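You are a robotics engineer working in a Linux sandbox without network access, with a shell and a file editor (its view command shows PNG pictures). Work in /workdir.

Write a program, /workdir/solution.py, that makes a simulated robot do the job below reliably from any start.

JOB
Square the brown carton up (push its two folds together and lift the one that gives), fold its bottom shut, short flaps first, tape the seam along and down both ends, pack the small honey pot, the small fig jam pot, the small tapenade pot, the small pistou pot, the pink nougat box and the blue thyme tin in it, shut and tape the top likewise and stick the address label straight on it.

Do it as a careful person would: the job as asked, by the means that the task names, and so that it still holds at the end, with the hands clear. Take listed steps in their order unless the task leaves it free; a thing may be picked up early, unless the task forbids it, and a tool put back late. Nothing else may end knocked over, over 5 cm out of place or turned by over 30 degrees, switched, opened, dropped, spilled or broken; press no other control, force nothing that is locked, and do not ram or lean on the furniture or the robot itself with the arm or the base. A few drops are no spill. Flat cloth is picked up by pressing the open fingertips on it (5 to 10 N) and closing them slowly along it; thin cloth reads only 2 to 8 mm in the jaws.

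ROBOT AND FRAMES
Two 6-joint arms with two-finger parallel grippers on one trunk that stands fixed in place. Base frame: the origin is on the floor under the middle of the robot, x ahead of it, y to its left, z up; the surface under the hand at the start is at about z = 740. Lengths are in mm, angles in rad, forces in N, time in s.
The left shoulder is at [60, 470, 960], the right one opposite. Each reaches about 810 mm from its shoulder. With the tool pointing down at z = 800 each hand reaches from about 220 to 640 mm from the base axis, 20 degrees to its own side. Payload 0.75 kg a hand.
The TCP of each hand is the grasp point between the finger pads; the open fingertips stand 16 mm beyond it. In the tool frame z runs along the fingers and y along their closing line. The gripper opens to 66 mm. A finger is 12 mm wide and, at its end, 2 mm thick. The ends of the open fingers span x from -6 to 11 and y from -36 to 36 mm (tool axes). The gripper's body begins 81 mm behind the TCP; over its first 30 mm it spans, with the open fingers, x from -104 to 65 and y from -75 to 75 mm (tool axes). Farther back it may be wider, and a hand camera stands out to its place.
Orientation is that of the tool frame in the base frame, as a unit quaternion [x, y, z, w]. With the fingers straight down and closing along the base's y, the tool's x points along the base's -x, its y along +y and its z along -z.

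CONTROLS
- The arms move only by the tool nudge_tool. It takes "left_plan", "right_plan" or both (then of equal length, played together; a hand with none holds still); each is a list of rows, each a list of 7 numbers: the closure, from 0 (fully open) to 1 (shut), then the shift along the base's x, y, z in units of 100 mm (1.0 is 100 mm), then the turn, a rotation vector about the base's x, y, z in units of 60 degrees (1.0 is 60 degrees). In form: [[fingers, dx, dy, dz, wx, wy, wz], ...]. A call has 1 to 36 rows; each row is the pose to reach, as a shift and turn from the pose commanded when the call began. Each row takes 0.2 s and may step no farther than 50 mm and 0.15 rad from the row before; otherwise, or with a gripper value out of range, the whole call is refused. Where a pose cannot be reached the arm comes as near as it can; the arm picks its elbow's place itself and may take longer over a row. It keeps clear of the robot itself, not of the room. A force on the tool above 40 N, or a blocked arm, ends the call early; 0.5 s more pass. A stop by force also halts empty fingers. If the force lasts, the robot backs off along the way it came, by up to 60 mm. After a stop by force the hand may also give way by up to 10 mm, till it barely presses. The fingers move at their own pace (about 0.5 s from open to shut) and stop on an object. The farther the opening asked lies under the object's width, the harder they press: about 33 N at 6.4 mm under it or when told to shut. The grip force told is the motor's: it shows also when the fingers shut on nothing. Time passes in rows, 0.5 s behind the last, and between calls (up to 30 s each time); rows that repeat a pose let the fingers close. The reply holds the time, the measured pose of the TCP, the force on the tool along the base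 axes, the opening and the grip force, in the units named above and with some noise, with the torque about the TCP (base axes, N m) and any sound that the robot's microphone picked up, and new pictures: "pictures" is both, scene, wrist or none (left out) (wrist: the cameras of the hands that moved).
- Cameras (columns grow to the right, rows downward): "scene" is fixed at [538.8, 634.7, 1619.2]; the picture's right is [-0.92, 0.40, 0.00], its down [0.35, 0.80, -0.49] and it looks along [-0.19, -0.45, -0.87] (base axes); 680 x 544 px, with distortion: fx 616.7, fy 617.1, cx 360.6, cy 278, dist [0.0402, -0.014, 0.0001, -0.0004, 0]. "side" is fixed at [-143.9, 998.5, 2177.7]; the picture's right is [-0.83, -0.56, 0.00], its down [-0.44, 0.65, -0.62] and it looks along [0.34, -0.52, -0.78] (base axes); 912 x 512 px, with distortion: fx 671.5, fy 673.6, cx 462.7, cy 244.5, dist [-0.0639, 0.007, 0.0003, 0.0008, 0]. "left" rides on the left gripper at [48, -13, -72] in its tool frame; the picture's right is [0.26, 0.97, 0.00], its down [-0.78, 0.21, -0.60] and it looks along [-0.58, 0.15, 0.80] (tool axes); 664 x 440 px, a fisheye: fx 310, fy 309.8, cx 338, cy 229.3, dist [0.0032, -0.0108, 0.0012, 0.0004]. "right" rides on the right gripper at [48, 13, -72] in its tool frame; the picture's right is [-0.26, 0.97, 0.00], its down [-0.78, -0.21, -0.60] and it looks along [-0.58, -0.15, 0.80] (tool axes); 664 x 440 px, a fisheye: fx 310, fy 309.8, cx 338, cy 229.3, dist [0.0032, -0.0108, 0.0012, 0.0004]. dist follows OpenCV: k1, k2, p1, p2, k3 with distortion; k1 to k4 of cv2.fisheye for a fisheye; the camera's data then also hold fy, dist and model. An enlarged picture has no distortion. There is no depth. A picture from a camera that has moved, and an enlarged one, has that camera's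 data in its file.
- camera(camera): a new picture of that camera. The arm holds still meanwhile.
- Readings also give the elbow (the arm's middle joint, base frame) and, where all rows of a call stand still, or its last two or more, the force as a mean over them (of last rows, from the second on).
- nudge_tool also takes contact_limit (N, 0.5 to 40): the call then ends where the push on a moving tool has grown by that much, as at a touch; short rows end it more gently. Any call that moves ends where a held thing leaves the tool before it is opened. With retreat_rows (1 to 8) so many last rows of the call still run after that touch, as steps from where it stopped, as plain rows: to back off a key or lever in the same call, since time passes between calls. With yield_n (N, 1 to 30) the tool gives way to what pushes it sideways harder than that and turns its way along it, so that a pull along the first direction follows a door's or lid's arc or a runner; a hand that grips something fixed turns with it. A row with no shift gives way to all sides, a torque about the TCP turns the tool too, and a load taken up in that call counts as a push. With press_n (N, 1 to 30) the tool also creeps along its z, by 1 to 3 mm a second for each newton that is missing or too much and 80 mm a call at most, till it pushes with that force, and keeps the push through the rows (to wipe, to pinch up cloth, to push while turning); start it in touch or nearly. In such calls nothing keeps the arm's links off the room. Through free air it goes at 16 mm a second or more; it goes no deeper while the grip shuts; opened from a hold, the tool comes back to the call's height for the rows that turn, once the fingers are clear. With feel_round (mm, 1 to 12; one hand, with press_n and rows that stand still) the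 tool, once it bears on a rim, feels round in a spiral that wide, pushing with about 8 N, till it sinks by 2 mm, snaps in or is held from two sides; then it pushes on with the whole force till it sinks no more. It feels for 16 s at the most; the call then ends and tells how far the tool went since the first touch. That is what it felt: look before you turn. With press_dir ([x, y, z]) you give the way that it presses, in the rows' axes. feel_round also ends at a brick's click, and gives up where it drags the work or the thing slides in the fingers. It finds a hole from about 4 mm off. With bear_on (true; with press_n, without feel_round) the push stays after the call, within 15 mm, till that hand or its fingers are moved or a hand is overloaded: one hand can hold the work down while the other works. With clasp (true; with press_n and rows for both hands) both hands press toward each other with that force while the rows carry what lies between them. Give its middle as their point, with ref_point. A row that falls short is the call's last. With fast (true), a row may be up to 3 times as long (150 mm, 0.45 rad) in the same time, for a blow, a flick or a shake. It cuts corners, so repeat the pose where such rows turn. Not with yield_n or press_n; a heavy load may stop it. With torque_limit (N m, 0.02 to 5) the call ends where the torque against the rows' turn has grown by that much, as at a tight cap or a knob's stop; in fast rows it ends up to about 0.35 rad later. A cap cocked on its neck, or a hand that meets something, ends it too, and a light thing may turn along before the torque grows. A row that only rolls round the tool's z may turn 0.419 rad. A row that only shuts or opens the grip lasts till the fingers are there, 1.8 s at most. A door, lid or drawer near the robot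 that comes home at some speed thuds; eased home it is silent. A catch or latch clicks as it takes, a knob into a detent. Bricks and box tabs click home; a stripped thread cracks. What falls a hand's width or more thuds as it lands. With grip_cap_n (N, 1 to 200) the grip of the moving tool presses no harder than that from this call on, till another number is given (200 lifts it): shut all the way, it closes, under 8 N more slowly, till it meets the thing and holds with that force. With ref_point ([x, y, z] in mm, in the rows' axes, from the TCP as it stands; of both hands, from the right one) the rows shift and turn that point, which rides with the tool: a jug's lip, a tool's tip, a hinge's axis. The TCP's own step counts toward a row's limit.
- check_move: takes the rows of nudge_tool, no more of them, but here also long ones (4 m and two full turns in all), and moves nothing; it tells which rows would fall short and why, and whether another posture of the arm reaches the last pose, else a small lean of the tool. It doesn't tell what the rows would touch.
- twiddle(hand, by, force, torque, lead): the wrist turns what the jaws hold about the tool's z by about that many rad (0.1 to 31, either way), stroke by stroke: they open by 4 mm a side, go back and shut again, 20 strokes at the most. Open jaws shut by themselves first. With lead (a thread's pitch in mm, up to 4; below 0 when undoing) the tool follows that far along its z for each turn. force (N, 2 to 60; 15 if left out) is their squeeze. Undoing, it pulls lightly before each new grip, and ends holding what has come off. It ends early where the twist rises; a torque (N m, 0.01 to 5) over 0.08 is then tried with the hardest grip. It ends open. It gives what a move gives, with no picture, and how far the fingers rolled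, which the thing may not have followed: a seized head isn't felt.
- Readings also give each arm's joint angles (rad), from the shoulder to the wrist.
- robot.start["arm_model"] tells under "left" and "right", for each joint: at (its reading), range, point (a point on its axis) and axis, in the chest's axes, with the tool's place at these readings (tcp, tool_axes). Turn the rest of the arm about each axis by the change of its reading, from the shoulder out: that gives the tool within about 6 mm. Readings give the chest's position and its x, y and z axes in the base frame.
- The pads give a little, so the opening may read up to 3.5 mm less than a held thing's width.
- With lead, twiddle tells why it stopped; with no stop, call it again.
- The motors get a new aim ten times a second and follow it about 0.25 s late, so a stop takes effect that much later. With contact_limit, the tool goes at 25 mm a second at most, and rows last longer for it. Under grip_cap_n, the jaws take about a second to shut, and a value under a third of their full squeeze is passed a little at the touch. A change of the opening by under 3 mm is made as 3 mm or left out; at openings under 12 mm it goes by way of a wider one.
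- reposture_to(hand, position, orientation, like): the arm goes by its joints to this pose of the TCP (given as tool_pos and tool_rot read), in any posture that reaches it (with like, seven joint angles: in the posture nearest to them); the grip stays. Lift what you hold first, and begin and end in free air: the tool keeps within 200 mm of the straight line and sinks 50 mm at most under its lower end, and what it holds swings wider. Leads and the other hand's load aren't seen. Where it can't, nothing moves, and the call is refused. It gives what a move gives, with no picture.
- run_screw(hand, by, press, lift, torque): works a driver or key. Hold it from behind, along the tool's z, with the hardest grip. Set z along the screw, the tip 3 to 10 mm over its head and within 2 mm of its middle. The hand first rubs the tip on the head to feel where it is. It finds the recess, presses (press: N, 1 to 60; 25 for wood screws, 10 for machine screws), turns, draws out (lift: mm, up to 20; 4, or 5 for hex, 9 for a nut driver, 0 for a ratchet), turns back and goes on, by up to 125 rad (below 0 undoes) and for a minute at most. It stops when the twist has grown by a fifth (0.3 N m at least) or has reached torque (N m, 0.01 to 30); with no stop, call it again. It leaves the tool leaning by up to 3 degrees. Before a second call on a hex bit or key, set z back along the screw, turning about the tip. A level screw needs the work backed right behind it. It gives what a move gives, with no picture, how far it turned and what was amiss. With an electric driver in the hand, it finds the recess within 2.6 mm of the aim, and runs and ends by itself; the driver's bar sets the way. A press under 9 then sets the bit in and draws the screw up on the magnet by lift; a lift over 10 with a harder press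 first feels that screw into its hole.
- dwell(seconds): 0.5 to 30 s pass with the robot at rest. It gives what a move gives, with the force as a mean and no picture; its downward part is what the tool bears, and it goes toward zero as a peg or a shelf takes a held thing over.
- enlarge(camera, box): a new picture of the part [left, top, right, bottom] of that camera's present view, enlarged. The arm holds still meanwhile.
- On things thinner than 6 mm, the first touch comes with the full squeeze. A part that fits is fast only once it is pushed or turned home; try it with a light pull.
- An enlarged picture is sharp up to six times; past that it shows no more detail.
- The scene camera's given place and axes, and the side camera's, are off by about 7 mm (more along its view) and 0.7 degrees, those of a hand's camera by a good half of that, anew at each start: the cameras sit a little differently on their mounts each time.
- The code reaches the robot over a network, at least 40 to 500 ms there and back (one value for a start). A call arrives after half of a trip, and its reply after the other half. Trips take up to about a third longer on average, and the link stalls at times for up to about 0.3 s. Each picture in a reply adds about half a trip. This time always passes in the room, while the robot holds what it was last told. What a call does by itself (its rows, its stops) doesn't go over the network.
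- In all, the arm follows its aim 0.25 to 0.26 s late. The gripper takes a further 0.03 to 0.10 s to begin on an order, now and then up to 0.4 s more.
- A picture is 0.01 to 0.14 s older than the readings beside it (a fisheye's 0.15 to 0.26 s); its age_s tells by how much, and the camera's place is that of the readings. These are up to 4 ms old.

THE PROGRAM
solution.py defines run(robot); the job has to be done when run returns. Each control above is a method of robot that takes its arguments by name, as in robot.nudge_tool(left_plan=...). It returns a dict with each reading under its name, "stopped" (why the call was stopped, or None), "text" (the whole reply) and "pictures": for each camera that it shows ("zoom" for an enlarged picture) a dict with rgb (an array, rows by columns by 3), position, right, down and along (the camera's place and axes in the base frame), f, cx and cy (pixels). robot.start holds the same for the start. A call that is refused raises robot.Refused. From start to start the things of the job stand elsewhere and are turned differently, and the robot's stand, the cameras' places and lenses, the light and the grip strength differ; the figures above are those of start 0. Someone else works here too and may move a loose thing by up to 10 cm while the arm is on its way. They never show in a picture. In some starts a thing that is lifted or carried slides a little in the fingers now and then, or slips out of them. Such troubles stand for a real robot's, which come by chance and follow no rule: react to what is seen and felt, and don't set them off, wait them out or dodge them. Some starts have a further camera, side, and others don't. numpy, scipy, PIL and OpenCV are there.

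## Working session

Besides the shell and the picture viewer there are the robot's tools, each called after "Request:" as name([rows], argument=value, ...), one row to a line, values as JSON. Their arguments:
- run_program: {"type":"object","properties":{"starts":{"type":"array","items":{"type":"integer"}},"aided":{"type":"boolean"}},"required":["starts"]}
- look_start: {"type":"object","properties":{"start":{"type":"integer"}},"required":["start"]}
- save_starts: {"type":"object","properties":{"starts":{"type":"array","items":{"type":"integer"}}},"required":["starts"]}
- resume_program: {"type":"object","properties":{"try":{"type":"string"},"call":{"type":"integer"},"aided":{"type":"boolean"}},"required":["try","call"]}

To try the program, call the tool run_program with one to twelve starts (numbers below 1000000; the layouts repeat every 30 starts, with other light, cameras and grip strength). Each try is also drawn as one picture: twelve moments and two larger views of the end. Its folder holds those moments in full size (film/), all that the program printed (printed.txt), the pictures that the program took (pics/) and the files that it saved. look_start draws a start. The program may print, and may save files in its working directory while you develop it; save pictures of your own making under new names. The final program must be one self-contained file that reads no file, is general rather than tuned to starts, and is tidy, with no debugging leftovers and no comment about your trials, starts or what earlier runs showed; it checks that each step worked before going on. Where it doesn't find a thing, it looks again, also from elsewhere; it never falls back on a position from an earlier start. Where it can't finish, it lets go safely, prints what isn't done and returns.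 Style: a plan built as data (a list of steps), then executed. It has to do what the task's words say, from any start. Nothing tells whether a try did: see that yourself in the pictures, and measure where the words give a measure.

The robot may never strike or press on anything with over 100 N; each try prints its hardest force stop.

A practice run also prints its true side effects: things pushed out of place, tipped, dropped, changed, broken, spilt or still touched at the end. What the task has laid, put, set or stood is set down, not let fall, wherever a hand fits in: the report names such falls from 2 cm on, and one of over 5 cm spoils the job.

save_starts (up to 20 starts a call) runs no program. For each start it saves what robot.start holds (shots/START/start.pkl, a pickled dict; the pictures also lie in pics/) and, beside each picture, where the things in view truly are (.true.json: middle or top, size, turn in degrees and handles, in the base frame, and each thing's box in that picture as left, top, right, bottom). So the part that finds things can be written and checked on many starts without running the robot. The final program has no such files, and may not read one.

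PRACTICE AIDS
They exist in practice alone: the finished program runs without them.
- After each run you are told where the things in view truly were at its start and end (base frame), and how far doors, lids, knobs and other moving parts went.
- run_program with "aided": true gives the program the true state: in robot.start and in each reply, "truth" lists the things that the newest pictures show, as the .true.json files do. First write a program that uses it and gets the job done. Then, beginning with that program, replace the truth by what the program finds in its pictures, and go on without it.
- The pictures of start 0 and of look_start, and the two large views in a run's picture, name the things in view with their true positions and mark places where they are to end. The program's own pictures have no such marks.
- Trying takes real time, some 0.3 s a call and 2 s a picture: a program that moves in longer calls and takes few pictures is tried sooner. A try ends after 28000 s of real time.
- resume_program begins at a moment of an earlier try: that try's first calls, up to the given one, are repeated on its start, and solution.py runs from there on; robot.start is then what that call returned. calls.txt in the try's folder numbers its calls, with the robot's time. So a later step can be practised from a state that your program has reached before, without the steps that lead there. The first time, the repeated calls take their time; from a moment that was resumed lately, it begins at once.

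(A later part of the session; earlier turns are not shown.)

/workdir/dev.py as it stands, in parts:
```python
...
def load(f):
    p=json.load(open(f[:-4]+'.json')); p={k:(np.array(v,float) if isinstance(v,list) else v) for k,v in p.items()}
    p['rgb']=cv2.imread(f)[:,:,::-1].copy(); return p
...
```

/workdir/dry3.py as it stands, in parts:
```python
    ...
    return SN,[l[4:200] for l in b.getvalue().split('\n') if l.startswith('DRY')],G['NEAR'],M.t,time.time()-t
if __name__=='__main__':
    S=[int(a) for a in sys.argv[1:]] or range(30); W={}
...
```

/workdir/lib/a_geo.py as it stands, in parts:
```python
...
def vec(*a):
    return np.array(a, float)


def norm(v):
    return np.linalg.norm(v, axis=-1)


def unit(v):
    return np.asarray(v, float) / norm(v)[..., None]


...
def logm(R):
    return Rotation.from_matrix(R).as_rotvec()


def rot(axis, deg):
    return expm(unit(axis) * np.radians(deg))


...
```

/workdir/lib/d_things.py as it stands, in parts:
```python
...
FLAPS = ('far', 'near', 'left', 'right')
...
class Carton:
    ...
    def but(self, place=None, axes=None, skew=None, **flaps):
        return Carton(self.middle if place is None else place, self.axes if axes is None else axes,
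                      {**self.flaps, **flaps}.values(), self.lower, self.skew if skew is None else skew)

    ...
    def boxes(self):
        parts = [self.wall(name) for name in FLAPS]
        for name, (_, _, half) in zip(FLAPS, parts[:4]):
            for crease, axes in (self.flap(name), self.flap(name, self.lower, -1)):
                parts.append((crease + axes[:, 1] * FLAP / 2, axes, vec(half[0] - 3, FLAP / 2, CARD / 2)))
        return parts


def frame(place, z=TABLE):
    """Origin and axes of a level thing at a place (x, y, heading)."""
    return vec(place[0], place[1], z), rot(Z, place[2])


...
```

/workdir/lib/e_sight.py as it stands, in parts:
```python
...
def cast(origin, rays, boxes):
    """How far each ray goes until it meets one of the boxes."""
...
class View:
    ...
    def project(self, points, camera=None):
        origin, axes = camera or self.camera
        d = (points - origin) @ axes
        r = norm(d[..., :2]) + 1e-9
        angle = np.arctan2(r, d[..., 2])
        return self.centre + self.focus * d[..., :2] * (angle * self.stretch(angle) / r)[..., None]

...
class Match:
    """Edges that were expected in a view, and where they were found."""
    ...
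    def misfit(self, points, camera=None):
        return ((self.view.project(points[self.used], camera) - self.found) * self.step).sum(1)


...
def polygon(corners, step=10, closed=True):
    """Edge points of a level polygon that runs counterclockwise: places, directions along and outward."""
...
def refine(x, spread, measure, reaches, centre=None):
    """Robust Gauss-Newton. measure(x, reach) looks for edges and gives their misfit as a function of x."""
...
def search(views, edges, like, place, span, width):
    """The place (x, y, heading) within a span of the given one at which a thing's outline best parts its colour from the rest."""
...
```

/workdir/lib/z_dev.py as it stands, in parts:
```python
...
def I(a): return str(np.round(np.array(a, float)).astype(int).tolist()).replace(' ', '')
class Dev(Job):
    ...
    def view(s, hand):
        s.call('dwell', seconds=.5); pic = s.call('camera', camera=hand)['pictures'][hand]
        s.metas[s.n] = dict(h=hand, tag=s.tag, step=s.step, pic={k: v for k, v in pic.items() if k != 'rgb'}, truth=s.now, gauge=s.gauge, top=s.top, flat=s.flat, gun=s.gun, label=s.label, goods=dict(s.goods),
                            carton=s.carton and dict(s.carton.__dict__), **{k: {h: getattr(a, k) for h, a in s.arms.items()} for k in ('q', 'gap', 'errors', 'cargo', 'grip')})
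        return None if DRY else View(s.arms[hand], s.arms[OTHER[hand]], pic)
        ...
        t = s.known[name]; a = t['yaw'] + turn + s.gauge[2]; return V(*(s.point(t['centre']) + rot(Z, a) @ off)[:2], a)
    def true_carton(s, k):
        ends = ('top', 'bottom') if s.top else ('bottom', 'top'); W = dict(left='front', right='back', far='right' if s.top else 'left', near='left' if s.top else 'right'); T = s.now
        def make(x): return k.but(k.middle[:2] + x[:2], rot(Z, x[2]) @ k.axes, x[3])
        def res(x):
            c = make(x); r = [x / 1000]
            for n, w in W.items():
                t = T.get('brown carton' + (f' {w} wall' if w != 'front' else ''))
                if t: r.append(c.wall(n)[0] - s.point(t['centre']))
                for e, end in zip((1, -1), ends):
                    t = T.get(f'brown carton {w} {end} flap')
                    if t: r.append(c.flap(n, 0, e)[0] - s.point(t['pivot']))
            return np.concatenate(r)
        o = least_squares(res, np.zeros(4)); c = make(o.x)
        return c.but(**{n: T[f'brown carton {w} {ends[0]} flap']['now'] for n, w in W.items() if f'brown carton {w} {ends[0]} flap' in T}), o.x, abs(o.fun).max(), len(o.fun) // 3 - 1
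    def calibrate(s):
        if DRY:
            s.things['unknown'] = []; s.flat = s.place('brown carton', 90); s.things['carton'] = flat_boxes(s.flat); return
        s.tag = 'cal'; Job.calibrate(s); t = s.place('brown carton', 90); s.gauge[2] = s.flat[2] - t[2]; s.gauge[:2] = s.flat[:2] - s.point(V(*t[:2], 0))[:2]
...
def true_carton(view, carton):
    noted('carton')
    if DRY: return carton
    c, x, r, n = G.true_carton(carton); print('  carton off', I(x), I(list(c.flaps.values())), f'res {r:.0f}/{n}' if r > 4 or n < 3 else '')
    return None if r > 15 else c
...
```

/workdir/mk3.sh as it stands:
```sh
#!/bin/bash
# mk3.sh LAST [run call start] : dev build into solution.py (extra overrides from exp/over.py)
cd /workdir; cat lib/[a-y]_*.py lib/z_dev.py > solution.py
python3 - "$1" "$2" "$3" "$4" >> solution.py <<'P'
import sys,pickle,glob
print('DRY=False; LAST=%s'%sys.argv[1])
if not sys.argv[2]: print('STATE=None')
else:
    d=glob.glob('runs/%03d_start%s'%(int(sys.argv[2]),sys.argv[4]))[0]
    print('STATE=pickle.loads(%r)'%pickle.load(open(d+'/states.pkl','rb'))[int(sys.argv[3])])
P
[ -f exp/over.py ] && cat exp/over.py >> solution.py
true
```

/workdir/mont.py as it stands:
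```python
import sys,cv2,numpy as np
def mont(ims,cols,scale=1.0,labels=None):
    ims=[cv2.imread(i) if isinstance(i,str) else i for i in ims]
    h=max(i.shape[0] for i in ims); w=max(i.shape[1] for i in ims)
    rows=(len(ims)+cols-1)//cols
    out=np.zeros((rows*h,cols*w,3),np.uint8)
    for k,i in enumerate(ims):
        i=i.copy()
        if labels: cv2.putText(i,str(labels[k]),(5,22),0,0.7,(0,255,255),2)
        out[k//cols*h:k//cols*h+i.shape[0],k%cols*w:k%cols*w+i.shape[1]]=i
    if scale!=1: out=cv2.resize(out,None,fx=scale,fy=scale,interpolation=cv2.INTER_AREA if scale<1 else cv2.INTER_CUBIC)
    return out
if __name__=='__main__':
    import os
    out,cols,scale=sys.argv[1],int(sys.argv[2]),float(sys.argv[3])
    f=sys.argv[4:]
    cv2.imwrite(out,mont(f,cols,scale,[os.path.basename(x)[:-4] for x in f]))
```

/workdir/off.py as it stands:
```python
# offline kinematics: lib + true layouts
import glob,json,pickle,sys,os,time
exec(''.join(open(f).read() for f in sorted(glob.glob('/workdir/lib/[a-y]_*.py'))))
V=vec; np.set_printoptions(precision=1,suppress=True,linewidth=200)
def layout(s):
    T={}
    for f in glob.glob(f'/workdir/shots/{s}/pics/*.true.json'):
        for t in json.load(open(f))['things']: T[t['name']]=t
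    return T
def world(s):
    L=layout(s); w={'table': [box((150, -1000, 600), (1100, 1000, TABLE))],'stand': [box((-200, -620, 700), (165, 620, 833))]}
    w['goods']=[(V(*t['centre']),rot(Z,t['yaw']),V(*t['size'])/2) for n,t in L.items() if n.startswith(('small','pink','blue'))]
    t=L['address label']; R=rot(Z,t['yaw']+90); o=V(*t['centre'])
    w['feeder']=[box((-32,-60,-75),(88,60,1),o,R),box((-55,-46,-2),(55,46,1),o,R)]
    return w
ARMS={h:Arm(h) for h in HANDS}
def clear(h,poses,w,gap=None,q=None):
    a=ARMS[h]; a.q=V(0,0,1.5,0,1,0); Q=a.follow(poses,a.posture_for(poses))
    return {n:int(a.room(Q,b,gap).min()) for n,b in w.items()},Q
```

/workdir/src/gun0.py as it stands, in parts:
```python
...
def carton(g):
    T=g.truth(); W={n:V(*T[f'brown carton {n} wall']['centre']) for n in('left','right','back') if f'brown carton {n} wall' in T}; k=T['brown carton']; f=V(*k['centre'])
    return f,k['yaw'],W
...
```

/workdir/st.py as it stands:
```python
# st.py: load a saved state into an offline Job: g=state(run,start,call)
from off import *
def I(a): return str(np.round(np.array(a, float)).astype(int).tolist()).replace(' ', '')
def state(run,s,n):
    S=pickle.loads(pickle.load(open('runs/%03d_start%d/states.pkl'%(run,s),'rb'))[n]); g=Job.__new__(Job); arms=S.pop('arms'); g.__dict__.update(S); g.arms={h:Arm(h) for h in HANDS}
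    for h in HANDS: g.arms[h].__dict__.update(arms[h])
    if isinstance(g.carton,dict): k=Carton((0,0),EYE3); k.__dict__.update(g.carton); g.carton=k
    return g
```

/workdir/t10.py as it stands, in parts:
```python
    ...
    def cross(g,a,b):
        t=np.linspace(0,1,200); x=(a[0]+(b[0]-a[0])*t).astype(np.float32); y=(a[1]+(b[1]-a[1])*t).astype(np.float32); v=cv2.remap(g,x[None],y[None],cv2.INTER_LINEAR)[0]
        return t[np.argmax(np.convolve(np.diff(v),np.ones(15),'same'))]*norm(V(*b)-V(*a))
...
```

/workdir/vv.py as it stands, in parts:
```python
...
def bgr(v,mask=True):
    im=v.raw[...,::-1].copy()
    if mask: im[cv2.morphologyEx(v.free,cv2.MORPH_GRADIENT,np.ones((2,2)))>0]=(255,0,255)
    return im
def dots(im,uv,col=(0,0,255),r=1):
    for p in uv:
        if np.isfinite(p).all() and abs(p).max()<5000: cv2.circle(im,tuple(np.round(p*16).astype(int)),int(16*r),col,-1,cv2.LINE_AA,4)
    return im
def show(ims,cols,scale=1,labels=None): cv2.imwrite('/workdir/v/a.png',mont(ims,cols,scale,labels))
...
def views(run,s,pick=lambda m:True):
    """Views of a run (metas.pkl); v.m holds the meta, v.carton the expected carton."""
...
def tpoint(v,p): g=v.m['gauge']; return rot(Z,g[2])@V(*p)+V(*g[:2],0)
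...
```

Request:
resume_program(try="067_start7", call=189, aided=true)

```text
start 7: the program ran to its end; ended at 434 s after 38 calls; force stops 0; side effects: none; picture: runs/071_start7/film.png
truly, at the start (base frame, mm): brown carton middle [390.0, 75.0, 742.0], turned -90.0 degrees; small honey pot middle [499.0, 408.0, 769.0], turned -88.0 degrees; brown carton inside top [350.0, 75.0, 838.0], turned -90.0 degrees; small fig jam pot middle [503.0, 320.0, 769.0], turned -88.0 degrees; small tapenade pot middle [417.0, 405.0, 769.0], turned -88.0 degrees; small pistou pot middle [421.0, 317.0, 769.0], turned -88.0 degrees; pink nougat box middle [335.0, 402.0, 762.0], turned -88.0 degrees; blue thyme tin middle [339.0, 314.0, 765.0], turned -88.0 degrees; address label middle [442.0, -315.0, 815.0], turned -90.0 degrees; brown carton left wall middle [390.0, 85.0, 749.0], turned to 2.0 degrees (shut 90.0, open 0.0); brown carton left bottom flap middle [300.0, 85.0, 749.0], turned to 0.0 degrees (shut 90.0, open 0.0); brown carton front bottom flap middle [296.0, 75.0, 742.0], turned to 0.0 degrees (shut 90.0, open 0.0); brown carton back wall middle [390.0, -115.0, 752.0], turned to 178.0 degrees (shut 90.0, open 0.0); brown carton back bottom flap middle [296.0, -115.0, 752.0], turned to 0.0 degrees (shut 90.0, open 0.0); brown carton left top flap middle [480.0, 85.0, 749.0], turned to 0.0 degrees (shut 90.0, open 0.0); brown carton front top flap middle [484.0, 75.0, 742.0], turned to 0.0 degrees (shut 90.0, open 0.0)
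truly, at the end (base frame, mm): brown carton middle [397.0, 50.0, 881.0], turned -180.0 degrees; small honey pot middle [499.0, 408.0, 769.0], turned -88.0 degrees; brown carton inside top [397.0, -47.0, 921.0], turned -180.0 degrees; small fig jam pot middle [503.0, 320.0, 769.0], turned -88.0 degrees; small tapenade pot middle [417.0, 405.0, 769.0], turned -88.0 degrees; small pistou pot middle [421.0, 317.0, 769.0], turned -88.0 degrees; pink nougat box middle [335.0, 402.0, 762.0], turned -88.0 degrees; blue thyme tin middle [339.0, 314.0, 765.0], turned -88.0 degrees; address label middle [442.0, -315.0, 815.0], turned -90.0 degrees; red tape gun middle [398.0, -447.0, 769.0], turned 0.0 degrees; brown carton left bottom flap middle [452.0, -46.0, 923.0], turned to 90.0 degrees (shut 90.0, open 0.0); brown carton front bottom flap middle [397.0, 1.0, 927.0], turned to 90.2 degrees (shut 90.0, open 0.0); brown carton left wall middle [500.0, -47.0, 881.0], turned to 88.0 degrees (shut 90.0, open 0.0); brown carton back bottom flap middle [390.0, -96.0, 927.0], turned to 90.2 degrees (shut 90.0, open 0.0); label feeder middle [470.0, -315.0, 777.0], turned -90.0 degrees; brown carton left top flap middle [500.0, -47.0, 792.0], turned to 0.0 degrees (shut 90.0, open 0.0)
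truly, parts that move: brown carton left wall turns from 90 (shut) to 0 (open) degrees: 2 at the start, 2 to 88 on the way, 88 at the end; brown carton left bottom flap turns from 90 (shut) to 0 (open) degrees: 0 at the start, 0 to 90 on the way, 90 at the end; brown carton front bottom flap turns from 90 (shut) to 0 (open) degrees: 0 at the start, 0 to 90.2 on the way, 90.2 at the end; brown carton back wall turns from 90 (shut) to 0 (open) degrees: 178 at the start, 92 to 178 on the way, 92 at the end; brown carton back bottom flap turns from 90 (shut) to 0 (open) degrees: 0 at the start, 0 to 90.3 on the way, 90.2 at the end; brown carton left top flap turns from 90 (shut) to 0 (open) degrees: 0 at the start, 0 to 0 on the way, 0 at the end; brown carton front top flap turns from 90 (shut) to 0 (open) degrees: 0 at the start, 0 to 1.3 on the way, 1.3 at the end; brown carton right bottom flap turns from 90 (shut) to 0 (open) degrees: 90 at the start, 90 to 90 on the way, 90 at the end
[9] #189   carton off [0,-5,0,2] [90,90,90,90] 
[10] #222 [end] #227 434s
```

```bash
cd /workdir && python3 t25.py 71 7 9 19; ./mk3.sh 26 67 457 1
```

```text
7 9 [397,-40,882] 1
  191 rlag [-4,0,-2] T 0.09 gap 21.7 q3 52 [-17,-8,-3]  ctn[0,0,0] true[125,2,-54] pitch 93 twist -1 slid -1
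  192 rlag [-5,-8,6] T 1.49 gap 26.0 q3 63 [20,6,-8]  ctn[0,0,0] true[123,-5,-55] pitch 92 twist 16 slid 5 rip
  193 rlag [-4,-10,8] T 1.15 gap 26.7 q3 65 [22,6,-6]  ctn[0,0,0] true[122,-7,-54] pitch 92 twist 17 slid 5
  194 rlag [-7,-9,3] T 1.44 gap 27.0 q3 63 [9,0,-11]  ctn[0,0,0] true[122,-6,-19] pitch 91 twist 18 slid 5 rip
  195 rlag [-2,1,0] T -0.15 gap 21.7 q3 55 [19,9,-5]  ctn[0,0,0] true[97,3,11] pitch 99 twist 1 slid 7
  196 rlag [1,3,2] T -0.79 gap 22.0 q3 55 [-12,-5,4]  ctn[0,-1,0] true[98,3,0] pitch 99 twist -2 slid 6 rip
  197 rlag [2,3,0] T -0.59 gap 22.0 q3 55 [-12,-4,2]  ctn[0,-1,0] true[98,3,0] pitch 99 twist -3 slid 6
  198 rlag [7,-1,-2] T -0.16 gap 22.0 q3 69 [14,6,2]  ctn[0,-3,0] true[62,-3,1] pitch 100 twist -2 slid 6 rip
  199 rlag [4,-1,-2] T -0.20 gap 22.0 q3 70 [8,4,1]  ctn[0,-3,0] true[61,-2,0] pitch 99 twist -2 slid 6
  200 rlag [3,0,-1] T -0.46 gap 22.0 q3 108 [9,5,2]  ctn[0,-3,0] true[-95,-3,0] pitch 100 twist -2 slid 6 rip, rip, rip
  201 rlag [0,0,3] T -0.49 gap 22.0 q3 132 [5,6,-6]  ctn[0,-3,0] true[-101,-3,4] pitch 39 twist -2 slid 6
  202 rlag [1,1,3] T -0.41 gap 22.0 q3 138 [2,1,1]  ctn[0,-3,0] true[-128,-11,-22] pitch 38 twist -2 slid 6
  203 rlag [-1,1,2] T -1.36 gap 25.4 q3 136 [-6,0,-10]  ctn[0,-3,0] true[-122,3,-27] pitch 37 twist -14 slid 9 rip
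  204 rlag [1,1,3] T -1.27 gap 25.7 q3 136 [0,6,-9]  ctn[0,-3,0] true[-124,5,-28] pitch 38 twist -15 slid 10
  205 rlag [2,2,8] T -1.01 gap 25.7 q3 138 [-3,2,2]  ctn[0,-3,0] true[-124,6,-57] pitch 38 twist -15 slid 10 rip
  206 rlag [6,2,6] T -0.75 gap 26.0 q3 130 [-9,-5,-1]  ctn[0,-1,0] true[-131,6,-57] pitch 64 twist -16 slid 10 snap
  207 rlag [-1,1,-2] T -0.16 gap 23.9 q3 131 [1,0,-12]  ctn[0,-1,0] true[-205,4,20] pitch 73 twist -10 slid 10
  208 rlag [-1,1,0] T -0.16 gap 23.9 q3 130 [2,0,-10]  ctn[0,-5,0] true[-204,4,21] pitch 73 twist -9 slid 11
```

Request:
resume_program(try="067_start1", call=457, aided=true)

```text
start 1: the program ran to its end; ended at 930 s after 39 calls; force stops 0; side effects: none; picture: runs/072_start1/film.png
truly, at the start (base frame, mm): brown carton middle [405.0, 110.0, 742.0], turned -94.0 degrees; small honey pot middle [563.0, 401.0, 769.0], turned -116.0 degrees; brown carton inside top [365.0, 113.0, 838.0], turned -94.0 degrees; small fig jam pot middle [525.0, 321.0, 769.0], turned -116.0 degrees; small tapenade pot middle [489.0, 436.0, 769.0], turned -116.0 degrees; small pistou pot middle [451.0, 357.0, 769.0], turned -116.0 degrees; pink nougat box middle [416.0, 472.0, 762.0], turned -116.0 degrees; blue thyme tin middle [377.0, 393.0, 765.0], turned -116.0 degrees; address label middle [487.0, -258.0, 815.0], turned -93.0 degrees; brown carton back wall middle [391.0, -79.0, 752.0], turned to 178.0 degrees (shut 90.0, open 0.0); brown carton back bottom flap middle [297.0, -72.0, 752.0], turned to 0.0 degrees (shut 90.0, open 0.0); brown carton right wall middle [390.0, -89.0, 745.0], turned to 2.0 degrees (shut 90.0, open 0.0); brown carton right bottom flap middle [300.0, -83.0, 745.0], turned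 to -0.0 degrees (shut 90.0, open 0.0); brown carton left wall middle [405.0, 121.0, 749.0], turned to 2.0 degrees (shut 90.0, open 0.0); brown carton left bottom flap middle [316.0, 127.0, 749.0], turned to 0.0 degrees (shut 90.0, open 0.0); brown carton front bottom flap middle [311.0, 117.0, 742.0], turned to 0.0 degrees (shut 90.0, open 0.0)
truly, at the end (base frame, mm): brown carton middle [397.0, 74.0, 787.0], turned 0.0 degrees; address label middle [487.0, -258.0, 815.0], turned -93.0 degrees; red tape gun middle [448.0, -394.0, 769.0], turned 1.0 degrees; brown carton right top flap middle [460.0, -24.0, 829.0], turned to 90.0 degrees (shut 90.0, open 0.0); brown carton right wall middle [508.0, -22.0, 787.0], turned to 88.0 degrees (shut 90.0, open 0.0); brown carton front top flap middle [398.0, 26.0, 833.0], turned to 90.2 degrees (shut 90.0, open 0.0); brown carton back top flap middle [405.0, -71.0, 833.0], turned to 90.2 degrees (shut 90.0, open 0.0); label feeder middle [515.0, -259.0, 777.0], turned -93.0 degrees; brown carton left top flap middle [342.0, -22.0, 829.0], turned to 90.0 degrees (shut 90.0, open 0.0); brown carton back bottom flap middle [405.0, -71.0, 742.0], turned to 90.0 degrees (shut 90.0, open 0.0); carton leaflet middle [786.0, 24.0, 873.0], turned -83.0 degrees; brown carton back wall middle [405.0, -119.0, 787.0], turned to 92.0 degrees (shut 90.0, open 0.0); brown carton left wall middle [294.0, -24.0, 787.0], turned to 88.0 degrees (shut 90.0, open 0.0); beach basket middle [540.0, -390.0, 567.0], turned -90.0 degrees; preserves board middle [470.0, 397.0, 744.0], turned -116.0 degrees; white peg tin middle [540.0, -110.0, 570.0], turned -90.0 degrees
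truly, parts that move: brown carton back wall turns from 90 (shut) to 0 (open) degrees: 178 at the start, 92 to 178 on the way, 92 at the end; brown carton back bottom flap turns from 90 (shut) to 0 (open) degrees: 0 at the start, 0 to 90 on the way, 90 at the end; brown carton right wall turns from 90 (shut) to 0 (open) degrees: 2 at the start, 2 to 88 on the way, 88 at the end; brown carton right bottom flap turns from 90 (shut) to 0 (open) degrees: -0 at the start, -0 to -0 on the way, -0 at the end; brown carton left wall turns from 90 (shut) to 0 (open) degrees: 2 at the start, 2 to 88.1 on the way, 88 at the end; brown carton left bottom flap turns from 90 (shut) to 0 (open) degrees: 0 at the start, 0 to 0 on the way, 0 at the end; brown carton front bottom flap turns from 90 (shut) to 0 (open) degrees: 0 at the start, 0 to 0 on the way, 0 at the end; brown carton front top flap turns from 90 (shut) to 0 (open) degrees: 88.6 at the start, 88.4 to 90.2 on the way, 90.2 at the end
[25] #457   carton off [0,0,0,-2] [90,90,90,90] 
[26] #491 [end] #496 930s
```

```bash
cd /workdir && python3 t25.py 72 1 25 19; cat t24.py; python3 t24.py 71 7; cp v/a.png v/b.png; python3 t24.py 72 1; python3 -c "
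import cv2,numpy as np
a=cv2.imread('v/a.png');b=cv2.imread('v/b.png');cv2.imwrite('v/a.png',np.vstack([b,a]))"
```

```text
1 25 [400,-27,787] 0
  459 rlag [-2,1,-2] T 0.09 gap 21.6 q3 52 [-14,-7,1]  ctn[0,0,0] true[128,2,-54] pitch 91 twist 0 slid -1
  460 rlag [-5,-6,5] T 1.57 gap 26.0 q3 63 [19,6,-10]  ctn[0,0,0] true[122,1,-54] pitch 92 twist 16 slid 4 rip
  461 rlag [-3,-7,6] T 1.07 gap 26.4 q3 64 [20,6,-9]  ctn[0,0,0] true[123,2,-54] pitch 92 twist 17 slid 4
  462 rlag [-6,-7,1] T 1.53 gap 26.4 q3 65 [11,2,-11]  ctn[0,0,0] true[122,1,-19] pitch 91 twist 17 slid 5 rip
  463 rlag [0,2,-2] T -0.08 gap 21.6 q3 60 [17,8,-9]  ctn[0,0,0] true[97,12,12] pitch 99 twist 1 slid 5
  464 rlag [3,3,1] T -0.88 gap 22.0 q3 59 [-11,-4,6]  ctn[0,0,0] true[102,14,1] pitch 97 twist -1 slid 5 rip
  465 rlag [3,3,0] T -0.55 gap 22.0 q3 59 [-5,-1,2]  ctn[0,0,0] true[103,13,1] pitch 97 twist -1 slid 4
  466 rlag [8,-1,-1] T -0.31 gap 22.0 q3 73 [12,6,0]  ctn[0,0,0] true[65,11,1] pitch 99 twist -1 slid 5 rip
  467 rlag [7,0,-1] T -0.39 gap 22.0 q3 73 [8,4,0]  ctn[0,0,0] true[64,11,1] pitch 99 twist -1 slid 5
  468 rlag [6,1,-1] T -0.54 gap 22.0 q3 110 [6,4,1]  ctn[0,0,0] true[-92,11,1] pitch 99 twist -1 slid 5 rip, rip, rip
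  469 rlag [3,2,3] T -0.47 gap 21.6 q3 131 [5,5,-11]  ctn[0,0,0] true[-95,14,8] pitch 41 twist -1 slid 5
  470 rlag [3,2,3] T -0.37 gap 21.6 q3 136 [-1,-5,1]  ctn[0,0,0] true[-124,3,-18] pitch 41 twist -0 slid 5
  471 rlag [-2,5,5] T -1.46 gap 25.6 q3 135 [-7,-1,-10]  ctn[0,0,0] true[-121,11,-21] pitch 40 twist -14 slid 9 rip
  472 rlag [1,5,6] T -1.34 gap 25.6 q3 135 [-1,5,-10]  ctn[0,0,0] true[-123,14,-22] pitch 40 twist -14 slid 9
  473 rlag [1,3,8] T -1.02 gap 25.6 q3 135 [-7,-4,2]  ctn[0,0,0] true[-122,13,-52] pitch 40 twist -14 slid 9 rip
  474 rlag [6,6,6] T -0.82 gap 25.6 q3 129 [-10,-5,2]  ctn[0,0,0] true[-129,14,-55] pitch 63 twist -14 slid 8 snap
  475 rlag [2,2,2] T -0.14 gap 24.0 q3 135 [2,-1,-11]  ctn[0,0,0] true[-205,4,24] pitch 73 twist -10 slid 8
  476 rlag [2,2,2] T -0.10 gap 24.0 q3 135 [2,0,-11]  ctn[0,0,0] true[-206,7,25] pitch 73 twist -11 slid 9
# t24.py RUN starts : rectified tape views (near wall | top | far wall), 1 px/mm
from vv import *
run=int(sys.argv[1]); rows=[]; extra=[]
def rect(v,o,a,b,w,h):
    g=np.stack(np.meshgrid(np.arange(w)-w/2,np.arange(h)-h/2),-1); return sample(v.raw[...,::-1].astype(np.float32),v.project(o+g[...,:1]*a+g[...,1:]*b)).astype(np.uint8)
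for s in map(int,sys.argv[2].split(',')):
    vs=views(run,s,lambda m:m['tag'] in('tape','inhand')); extra+=[bgr(v) for v in vs if v.tag=='inhand']; vs=[v for v in vs if v.tag=='tape']
    for k in range(0,len(vs)-2,3):
        P={v.m['asked'][0][1]:v for v in vs[k:k+3]}; c=vs[k].carton; A=c.axes; e=LONG+CARD
        im=np.hstack([rect(P['near'],c.at(-e,0,RIM+2-48),A[:,2],A[:,1],96,110),rect(P['seam'],c.at(0,0,RIM+2),A[:,0],A[:,1],218,110),rect(P['far'],c.at(e,0,RIM+2-48),-A[:,2],A[:,1],96,110)])
        im[55,::4]=0; im[::4,96-45]=255; im[::4,314+45]=255; cv2.putText(im,vs[k].name,(100,12),0,.45,(0,0,0)); rows.append(im)
out=mont(rows,3,1.15)
if extra:
    e=mont(extra,4,.55); W=max(e.shape[1],out.shape[1]); out=np.vstack([np.pad(i,((0,0),(0,W-i.shape[1]),(0,0))) for i in (out,e)])
cv2.imwrite('v/a.png',out)
```

View /workdir/v/a.png

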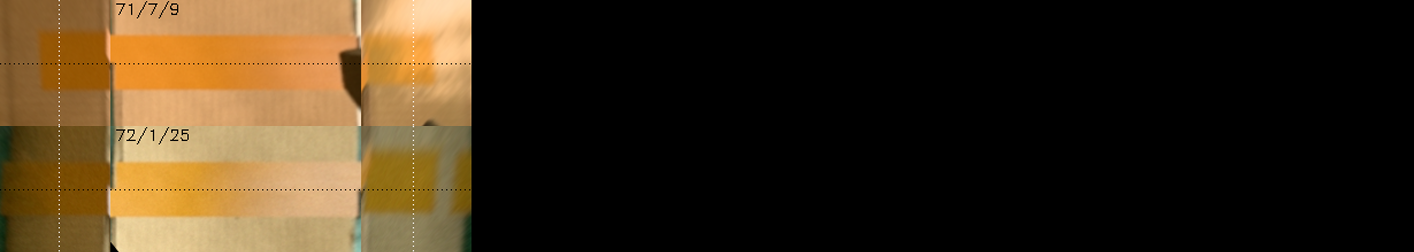

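```bash
cd /workdir
cat > t30.py <<'P'
from vv import *
import collections
C=collections.Counter()
for d in sorted(glob.glob('runs/06[4-9]_start*')+glob.glob('runs/07*_start*')):
    try: M=pickle.load(open(d+'/metas.pkl','rb'))
    except Exception as e: continue
    for m in M.values(): C[d[5:8],m['tag']]+=1
print(sorted(C.items()))
vs=views(67,7,lambda m:m['tag'] in('carton','flat'))
show([bgr(v) for v in vs],4,.55,[v.name for v in vs])
P
python3 t30.py
```

```text
[(('064', 'cal'), 75), (('064', 'carton'), 12), (('064', 'flat'), 10), (('064', 'gun'), 2), (('064', 'survey'), 10), (('064', 'tape'), 2), (('065', 'cal'), 60), (('065', 'carton'), 18), (('065', 'flat'), 8), (('065', 'good honey pot'), 2), (('065', 'gun'), 2), (('065', 'packed honey pot'), 2), (('065', 'survey'), 8), (('065', 'tape'), 2), (('066', 'cal'), 60), (('066', 'carton'), 34), (('066', 'flat'), 8), (('066', 'good fig jam pot'), 4), (('066', 'good honey pot'), 4), (('066', 'good nougat box'), 3), (('066', 'good pistou pot'), 3), (('066', 'good tapenade pot'), 4), (('066', 'good thyme tin'), 2), (('066', 'gun'), 4), (('066', 'packed fig jam pot'), 4), (('066', 'packed honey pot'), 4), (('066', 'packed nougat box'), 2), (('066', 'packed pistou pot'), 3), (('066', 'packed tapenade pot'), 3), (('066', 'packed thyme tin'), 1), (('066', 'survey'), 8), (('066', 'tape'), 4), (('067', 'cal'), 120), (('067', 'carton'), 88), (('067', 'flat'), 16), (('067', 'good'), 139), (('067', 'gun'), 32), (('067', 'held'), 3), (('067', 'label'), 14), (('067', 'tape'), 33), (('068', 'carton'), 1), (('068', 'inhand'), 4), (('068', 'tape'), 3), (('069', 'carton'), 1), (('069', 'tape'), 3), (('070', 'carton'), 1), (('070', 'tape'), 3), (('071', 'carton'), 1), (('071', 'tape'), 3), (('072', 'carton'), 1), (('072', 'tape'), 3)]
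```

View /workdir/v/a.png

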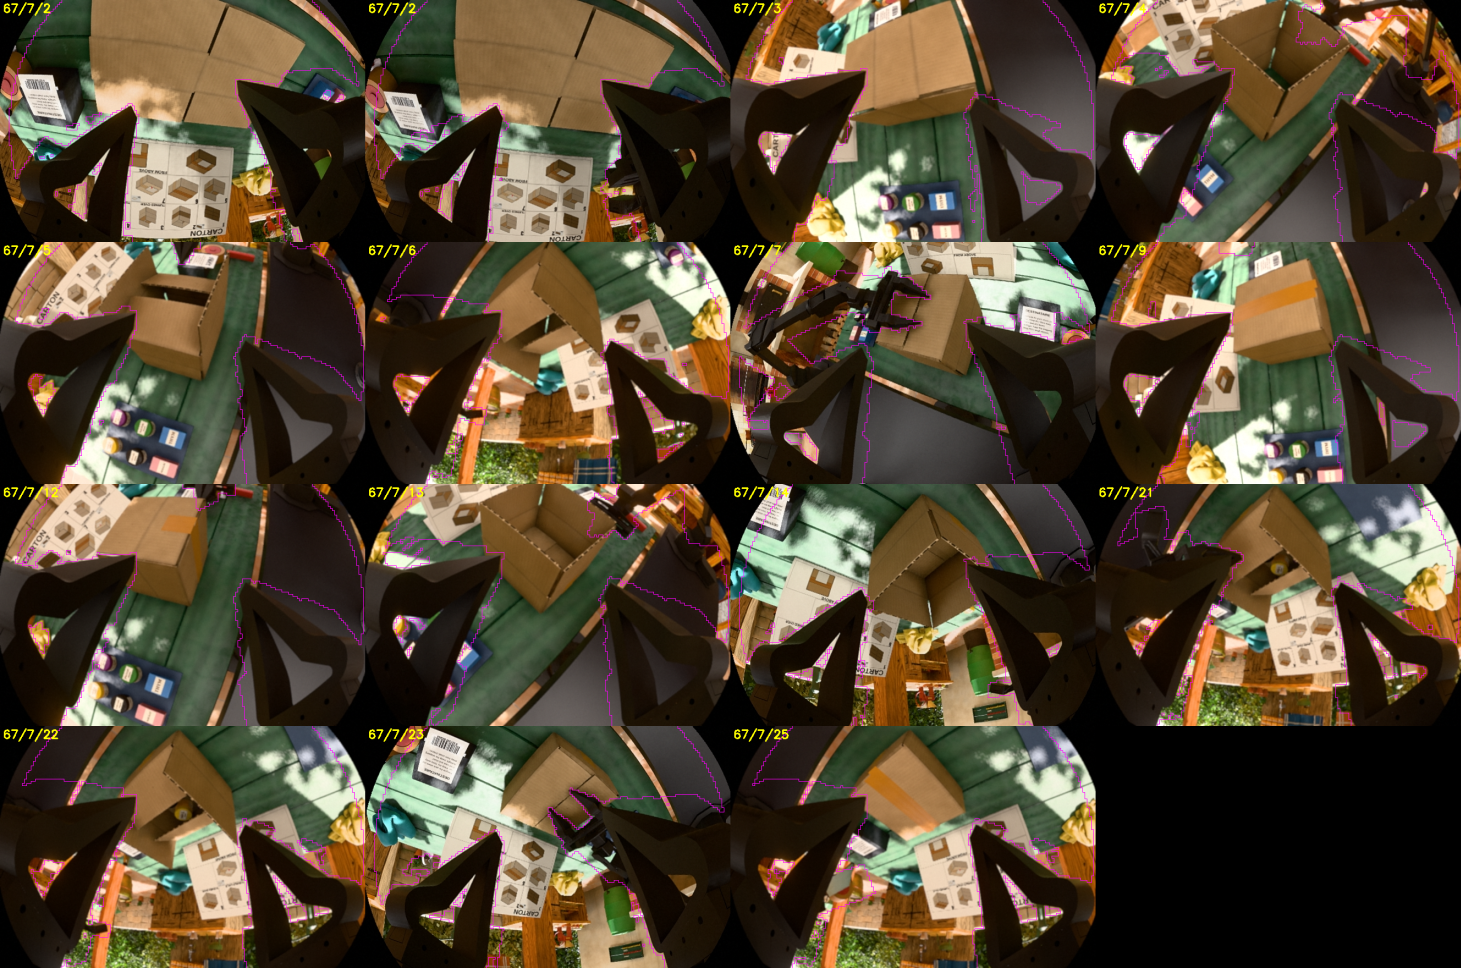

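```bash
cd /workdir && cat > lib/e_view.py <<'P'


# ---------------------------------------------------------------- the carton in a picture

def card_edges(carton):
    """Points on the rims of both faces of every piece of card: the piece's number, and place, along and outward in its own axes."""
    pieces, parts = [], []
    for k, (_, _, (x, y, z)) in enumerate(carton.boxes()):
        for face in (-z, z):
            parts.append(polygon([(-x, -y, face), (x, -y, face), (x, y, face), (-x, y, face)], 11))
            parts[-1][2, :, 2] = np.sign(face)
            pieces += [k] * parts[-1].shape[1]
    return np.array(pieces), np.concatenate(parts, 1)


def placed(boxes, pieces, edges):
    """Such edges in the base frame."""
    middles, axes = (np.array([b[k] for b in boxes])[pieces] for k in (0, 1))
    out = np.einsum('nij,knj->kni', axes, edges)
    out[0] += middles
    return out


def outline(view, boxes, pieces, edges):
    """Which of the edges show as a piece's contour, the ways outward from them, and which of them have no card behind them."""
    eye, (points, along, corner) = view.camera[0], placed(boxes, pieces, edges)
    out = unit(np.cross(points - eye, along))
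    out *= np.sign((out * corner).sum(1))[:, None]
    own = placed(boxes, pieces, edges[[0, 2]] * [[[1, 1, 1]], [[0, 0, 1]]])[1]
    contour = ((out * own).sum(1) > 0) & ((out * (corner - own)).sum(1) > 0)
    depth, beside = (cast(eye, unit(points + d * out - eye), boxes) - norm(points - eye) for d in (-.5, 5))
    seen = contour & (depth > -6)
    return seen, np.stack([points, along, out])[:, seen], np.isinf(beside[seen])


def fit_carton(view, carton, reaches):
    """Move the carton and its open flaps until its contours lie on those in the picture. Gives it and the share that does."""
    pieces, edges = card_edges(carton)
    loose, shares = [name for name in FLAPS if carton.flaps[name] != 90], []

    def make(x):
        return carton.but(carton.middle[:2] + x[:2], rot(Z, x[2]) @ carton.axes, x[3], **dict(zip(loose, x[4:])))

    def measure(x, reach):
        seen, shown, outer = outline(view, make(x).boxes(), pieces, edges)
        shares.append(Match(view, shown[:, outer], brown, reach).share)
        use = outer | (reach < 7)
        match, use = Match(view, shown[:, use], brown, reach), np.flatnonzero(seen)[use]
        return lambda x: match.misfit(placed(make(x).boxes(), pieces[use], edges[:1, use])[0])

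    x = refine([0, 0, 0, carton.skew] + [carton.flaps[name] for name in loose], vec(20, 20, 8, 4, *[4] * len(loose)), measure, reaches)
    return make(x), shares[-1]
P
cat > t31.py <<'P'
from vv import *
import time
src=open('lib/z_dev.py').read()
class D: pass
exec('def _tc'+src[src.index('    def true_carton(s, k):')+19:src.index('    def calibrate(s):')].replace('\n        ','\n    '))
def truth(v):
    d=D(); d.top=v.m['top']; d.now=v.m['truth']; d.point=lambda p: tpoint(v,p); return _tc(d,v.carton)
def diff(c,t): return np.r_[(c.middle-t.middle)[:2], np.degrees(logm(c.axes@t.axes.T))[2], c.skew-t.skew, [c.flaps[n]-t.flaps[n] for n in FLAPS]]
def draw(v,c):
    im=bgr(v,False); seen,e,outer=outline(v,c.boxes(),*card_edges(c)); dots(im,v.project(e[0][outer]),(0,0,255),1.2); dots(im,v.project(e[0][~outer]),(255,255,0),1.2); return im
if __name__=='__main__':
  ims=[];labs=[]
  for s in map(int,sys.argv[2].split(',')):
    for v in views(int(sys.argv[1]),s,lambda m:m['tag']=='carton'):
        t,x,r,n=truth(v); t0=time.time(); c,sh=fit_carton(v,v.carton,(22,16,11,8,6,4,3,3))
        print(v.name,'exp',I(diff(v.carton,t)),'fit',I(diff(c,t)),'%.2f'%sh,'res %.0f/%d'%(r,n),'%.1fs'%(time.time()-t0)); ims.append(draw(v,c)[:330,120:560]); labs.append(v.name)
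  show(ims[:16],4,.85,labs[:16])
P
cat off.py | head -20; export OMP_NUM_THREADS=1; python3 t31.py 67 7
```

```text
# offline kinematics: lib + true layouts
import glob,json,pickle,sys,os,time
exec(''.join(open(f).read() for f in sorted(glob.glob('/workdir/lib/[a-y]_*.py'))))
V=vec; np.set_printoptions(precision=1,suppress=True,linewidth=200)
def layout(s):
    T={}
    for f in glob.glob(f'/workdir/shots/{s}/pics/*.true.json'):
        for t in json.load(open(f))['things']: T[t['name']]=t
    return T
def world(s):
    L=layout(s); w={'table': [box((150, -1000, 600), (1100, 1000, TABLE))],'stand': [box((-200, -620, 700), (165, 620, 833))]}
    w['goods']=[(V(*t['centre']),rot(Z,t['yaw']),V(*t['size'])/2) for n,t in L.items() if n.startswith(('small','pink','blue'))]
    t=L['address label']; R=rot(Z,t['yaw']+90); o=V(*t['centre'])
    w['feeder']=[box((-32,-60,-75),(88,60,1),o,R),box((-55,-46,-2),(55,46,1),o,R)]
    return w
ARMS={h:Arm(h) for h in HANDS}
def clear(h,poses,w,gap=None,q=None):
    a=ARMS[h]; a.q=V(0,0,1.5,0,1,0); Q=a.follow(poses,a.posture_for(poses))
    return {n:int(a.room(Q,b,gap).min()) for n,b in w.items()},Q
67/7/3 exp [-1,-5,0,4,0,0,0,0] fit [0,-1,0,0,3,0,0,0] 0.90 res 1/7 0.1s
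67/7/4 exp [0,1,1,-3,0,0,-1,0] fit [0,1,0,-1,1,-1,1,1] 0.82 res 1/8 0.1s
67/7/5 exp [0,0,0,1,4,4,0,0] fit [1,0,0,0,0,0,0,0] 0.95 res 1/8 0.1s
67/7/6 exp [1,3,-1,-3,0,0,1,0] fit [-1,-2,0,0,-2,0,-1,1] 0.94 res 1/6 0.1s
67/7/7 exp [5,-11,0,0,0,0,3,0] fit [3,0,0,0,0,0,3,0] 0.73 res 1/8 0.1s
67/7/9 exp [0,4,0,0,0,0,-3,0] fit [0,-1,0,0,0,-4,-2,-3] 0.88 res 1/6 0.1s
67/7/12 exp [-2,-1,-3,0,0,0,0,-1] fit [0,-4,1,-2,0,2,2,-1] 0.86 res 2/8 0.1s
67/7/13 exp [-8,0,0,2,0,0,0,0] fit [1,0,0,0,2,0,1,0] 0.83 res 1/8 0.1s
67/7/14 exp [-2,-3,0,0,-1,0,-1,0] fit [1,0,0,0,1,-1,0,-2] 0.92 res 0/7 0.1s
67/7/21 exp [0,0,0,2,3,4,1,0] fit [0,-1,0,0,-1,4,0,0] 0.97 res 1/8 0.1s
67/7/22 exp [-3,-1,0,0,0,0,0,0] fit [0,-1,0,0,-1,0,-1,0] 0.95 res 0/6 0.1s
67/7/23 exp [-1,3,0,0,0,0,2,0] fit [2,1,0,0,0,0,2,0] 0.88 res 1/8 0.1s
67/7/25 exp [0,0,0,0,0,0,-2,0] fit [0,0,0,0,-3,0,-4,-1] 0.93 res 1/6 0.1s
```

View /workdir/v/a.png

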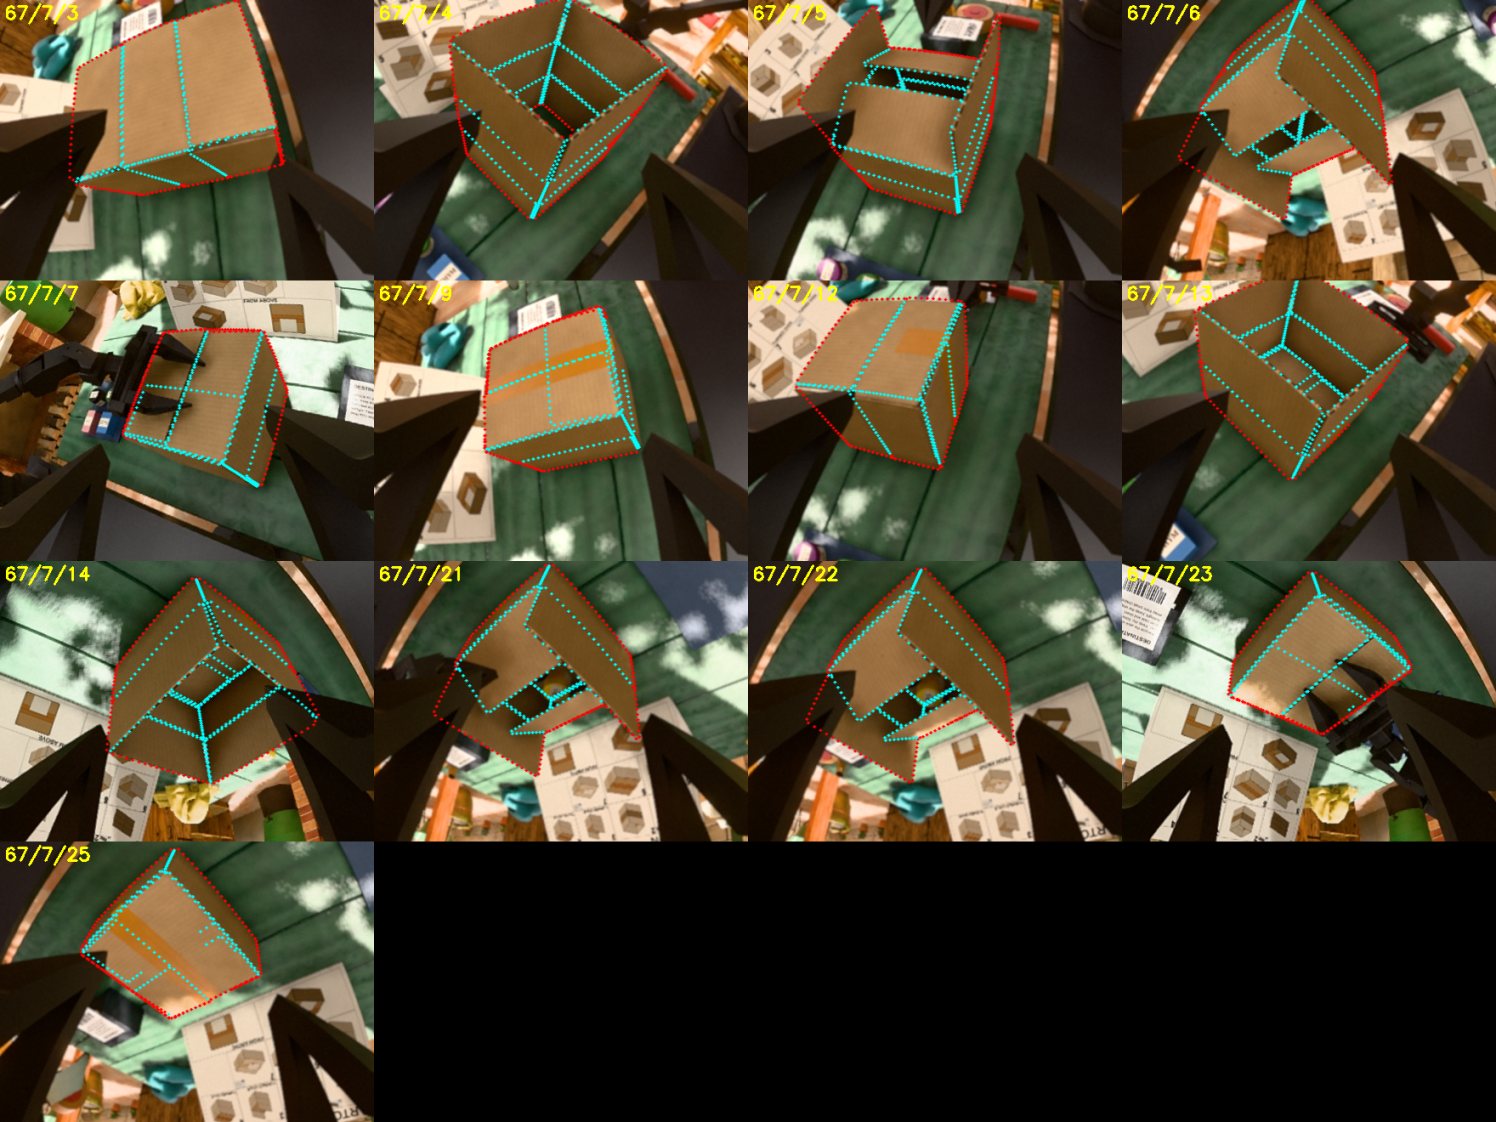

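```bash
cd /workdir && python3 - <<'P'
p='lib/e_view.py'; s=open(p).read()
s=s.replace("""    seen = contour & (depth > -6)
""","""    seen = contour & (depth > -6) & (beside > 25)
""")
s+='''

def place_carton(view, carton):
    """The carton as the picture shows it, starting from how it is expected; None if it is not seen clearly."""
    reaches = (22, 16, 11, 8, 6, 4, 3, 3)
    best, share = fit_carton(view, carton, reaches)
    if share < .8:
        _, edges, outer = outline(view, carton.boxes(), *card_edges(carton))
        edges = edges[:, outer]
        edges[0, :, :2] -= carton.middle[:2]
        place, _ = search([view], edges, brown, vec(*carton.middle[:2], 0), (110, 110, 24), 14)
        best, share = max((best, share), fit_carton(view, carton.but(place, rot(Z, place[2]) @ carton.axes), reaches), key=lambda fit: fit[1])
    for name in FLAPS if share < .8 else ():
        for angle in range(-15, 80, 18) if best.flaps[name] != 90 else ():
            best, share = max((best, share), fit_carton(view, best.but(**{name: angle}), reaches[3:]), key=lambda fit: fit[1] - .06 * (fit[0] is not best))
    return best if share > .6 else None
'''
open(p,'w').write(s)
P
cat > t32.py <<'P'
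from t31 import *
rng=np.random.default_rng(0); mode=sys.argv[1]; E=[]; ims=[]; labs=[]; SH=[]; t0=time.time()
for d in sorted(sum([glob.glob('runs/%03d_start*'%int(r)) for r in sys.argv[2].split(',')],[])):
    run,s=int(d[5:8]),int(d.split('start')[1])
    for v in views(run,s,lambda m:m['tag']=='carton'):
        t,x,r,n=truth(v)
        if r>6 or n<3: continue
        k=v.carton; k=k.but(**{f:90 for f in FLAPS if abs(k.flaps[f]-90)<4})
        if mode=='near': k=k.but(k.middle[:2]+rng.uniform(-18,18,2),rot(Z,rng.uniform(-6,6))@k.axes)
        if mode=='far': k=k.but(k.middle[:2]+rng.uniform(-70,70,2),rot(Z,rng.uniform(-15,15))@k.axes)
        if mode=='flap':
            f=rng.choice(FLAPS); k=k.but(**{f:k.flaps[f]+(rng.uniform(15,40) if k.flaps[f]<40 else -rng.uniform(15,60))}) if k.flaps[f]!=90 else k
        c=place_carton(v,k)
        if c is None: print(v.name,'None'); ims.append(draw(v,t)[:330,120:560]); labs.append(v.name+' none'); continue
        e=diff(c,t); E.append(e); sh=fit_carton(v,c,(3,))[1]; SH.append(sh)
        if (abs(e)>(4.5,4.5,2,3.5,9,9,7,7)).any(): print(v.name,I(e),'%.2f'%sh); ims.append(draw(v,c)[:330,120:560]); labs.append(v.name)
E=np.array(E); print(len(E),'mean',E.mean(0),'rms',E.std(0),'share',np.percentile(SH,[0,5,25,50])*100,'%.0fs'%(time.time()-t0))
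if ims: show(ims[:12],4,.85,labs[:12])
P
export OMP_NUM_THREADS=1; (python3 t32.py near 65,66,67 > /tmp/n.txt &  python3 t32.py none 65,66,67; wait; cat /tmp/n.txt)
```

```text
65/24/12 [0,-5,0,-2,0,1,2,0] 0.83
66/13/6 [1,-2,0,1,-1,-45,-1,0] 0.87
66/6/14 [-8,-1,0,-4,-3,1,1,-1] 0.74
67/11/5 [-1,1,1,1,-1,-20,0,1] 0.85
67/11/12 [-2,-6,1,-1,0,1,1,-1] 0.83
67/11/14 [-5,-1,0,-3,-4,0,1,-3] 0.70
67/2/4 [-5,3,1,0,0,2,2,1] 0.85
67/2/12 [-5,-2,1,-2,0,2,2,0] 0.86
67/2/14 [-6,0,0,-3,-3,2,0,-1] 0.74
67/20/4 [-1,1,1,-1,21,0,-1,1] 0.85
67/20/13 [-5,0,1,0,0,2,1,0] 0.85
67/24/21 [1,-1,0,-1,2,28,-1,-1] 0.95
140 mean [-0.4 -0.8  0.2 -0.2  0.1  0.1  0.5  0. ] rms [1.6 1.5 0.4 0.7 2.1 4.9 1.3 0.8] share [62.8 73.  84.4 88.4] 54s
65/10/3 [-1,6,0,-3,0,0,0,1] 0.73
65/24/12 [0,-5,0,-2,0,1,2,0] 0.82
66/13/6 [1,-2,0,1,-1,-45,-1,0] 0.87
67/11/12 [-2,-6,1,0,0,1,1,-1] 0.83
67/11/14 [-5,-1,0,-3,-4,0,1,-2] 0.69
67/2/3 [-35,4,1,0,0,0,0,0] 0.63
67/2/4 [-5,3,0,0,0,2,2,1] 0.84
67/2/12 [-5,-2,1,-2,0,2,2,-1] 0.86
67/2/14 [-6,0,0,-3,-3,2,0,-1] 0.74
67/20/4 [-1,0,1,-1,39,0,-1,1] 0.85
67/20/13 [-6,0,1,0,-1,3,1,0] 0.76
67/24/21 [1,-1,0,-1,2,28,-1,-1] 0.95
67/26/12 [-2,1,1,-6,0,0,2,-1] 0.79
140 mean [-0.6 -0.8  0.2 -0.2  0.3  0.3  0.5  0. ] rms [3.3 1.6 0.4 0.9 3.4 4.6 1.3 0.8] share [63.1 70.2 83.8 88.1] 58s
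```

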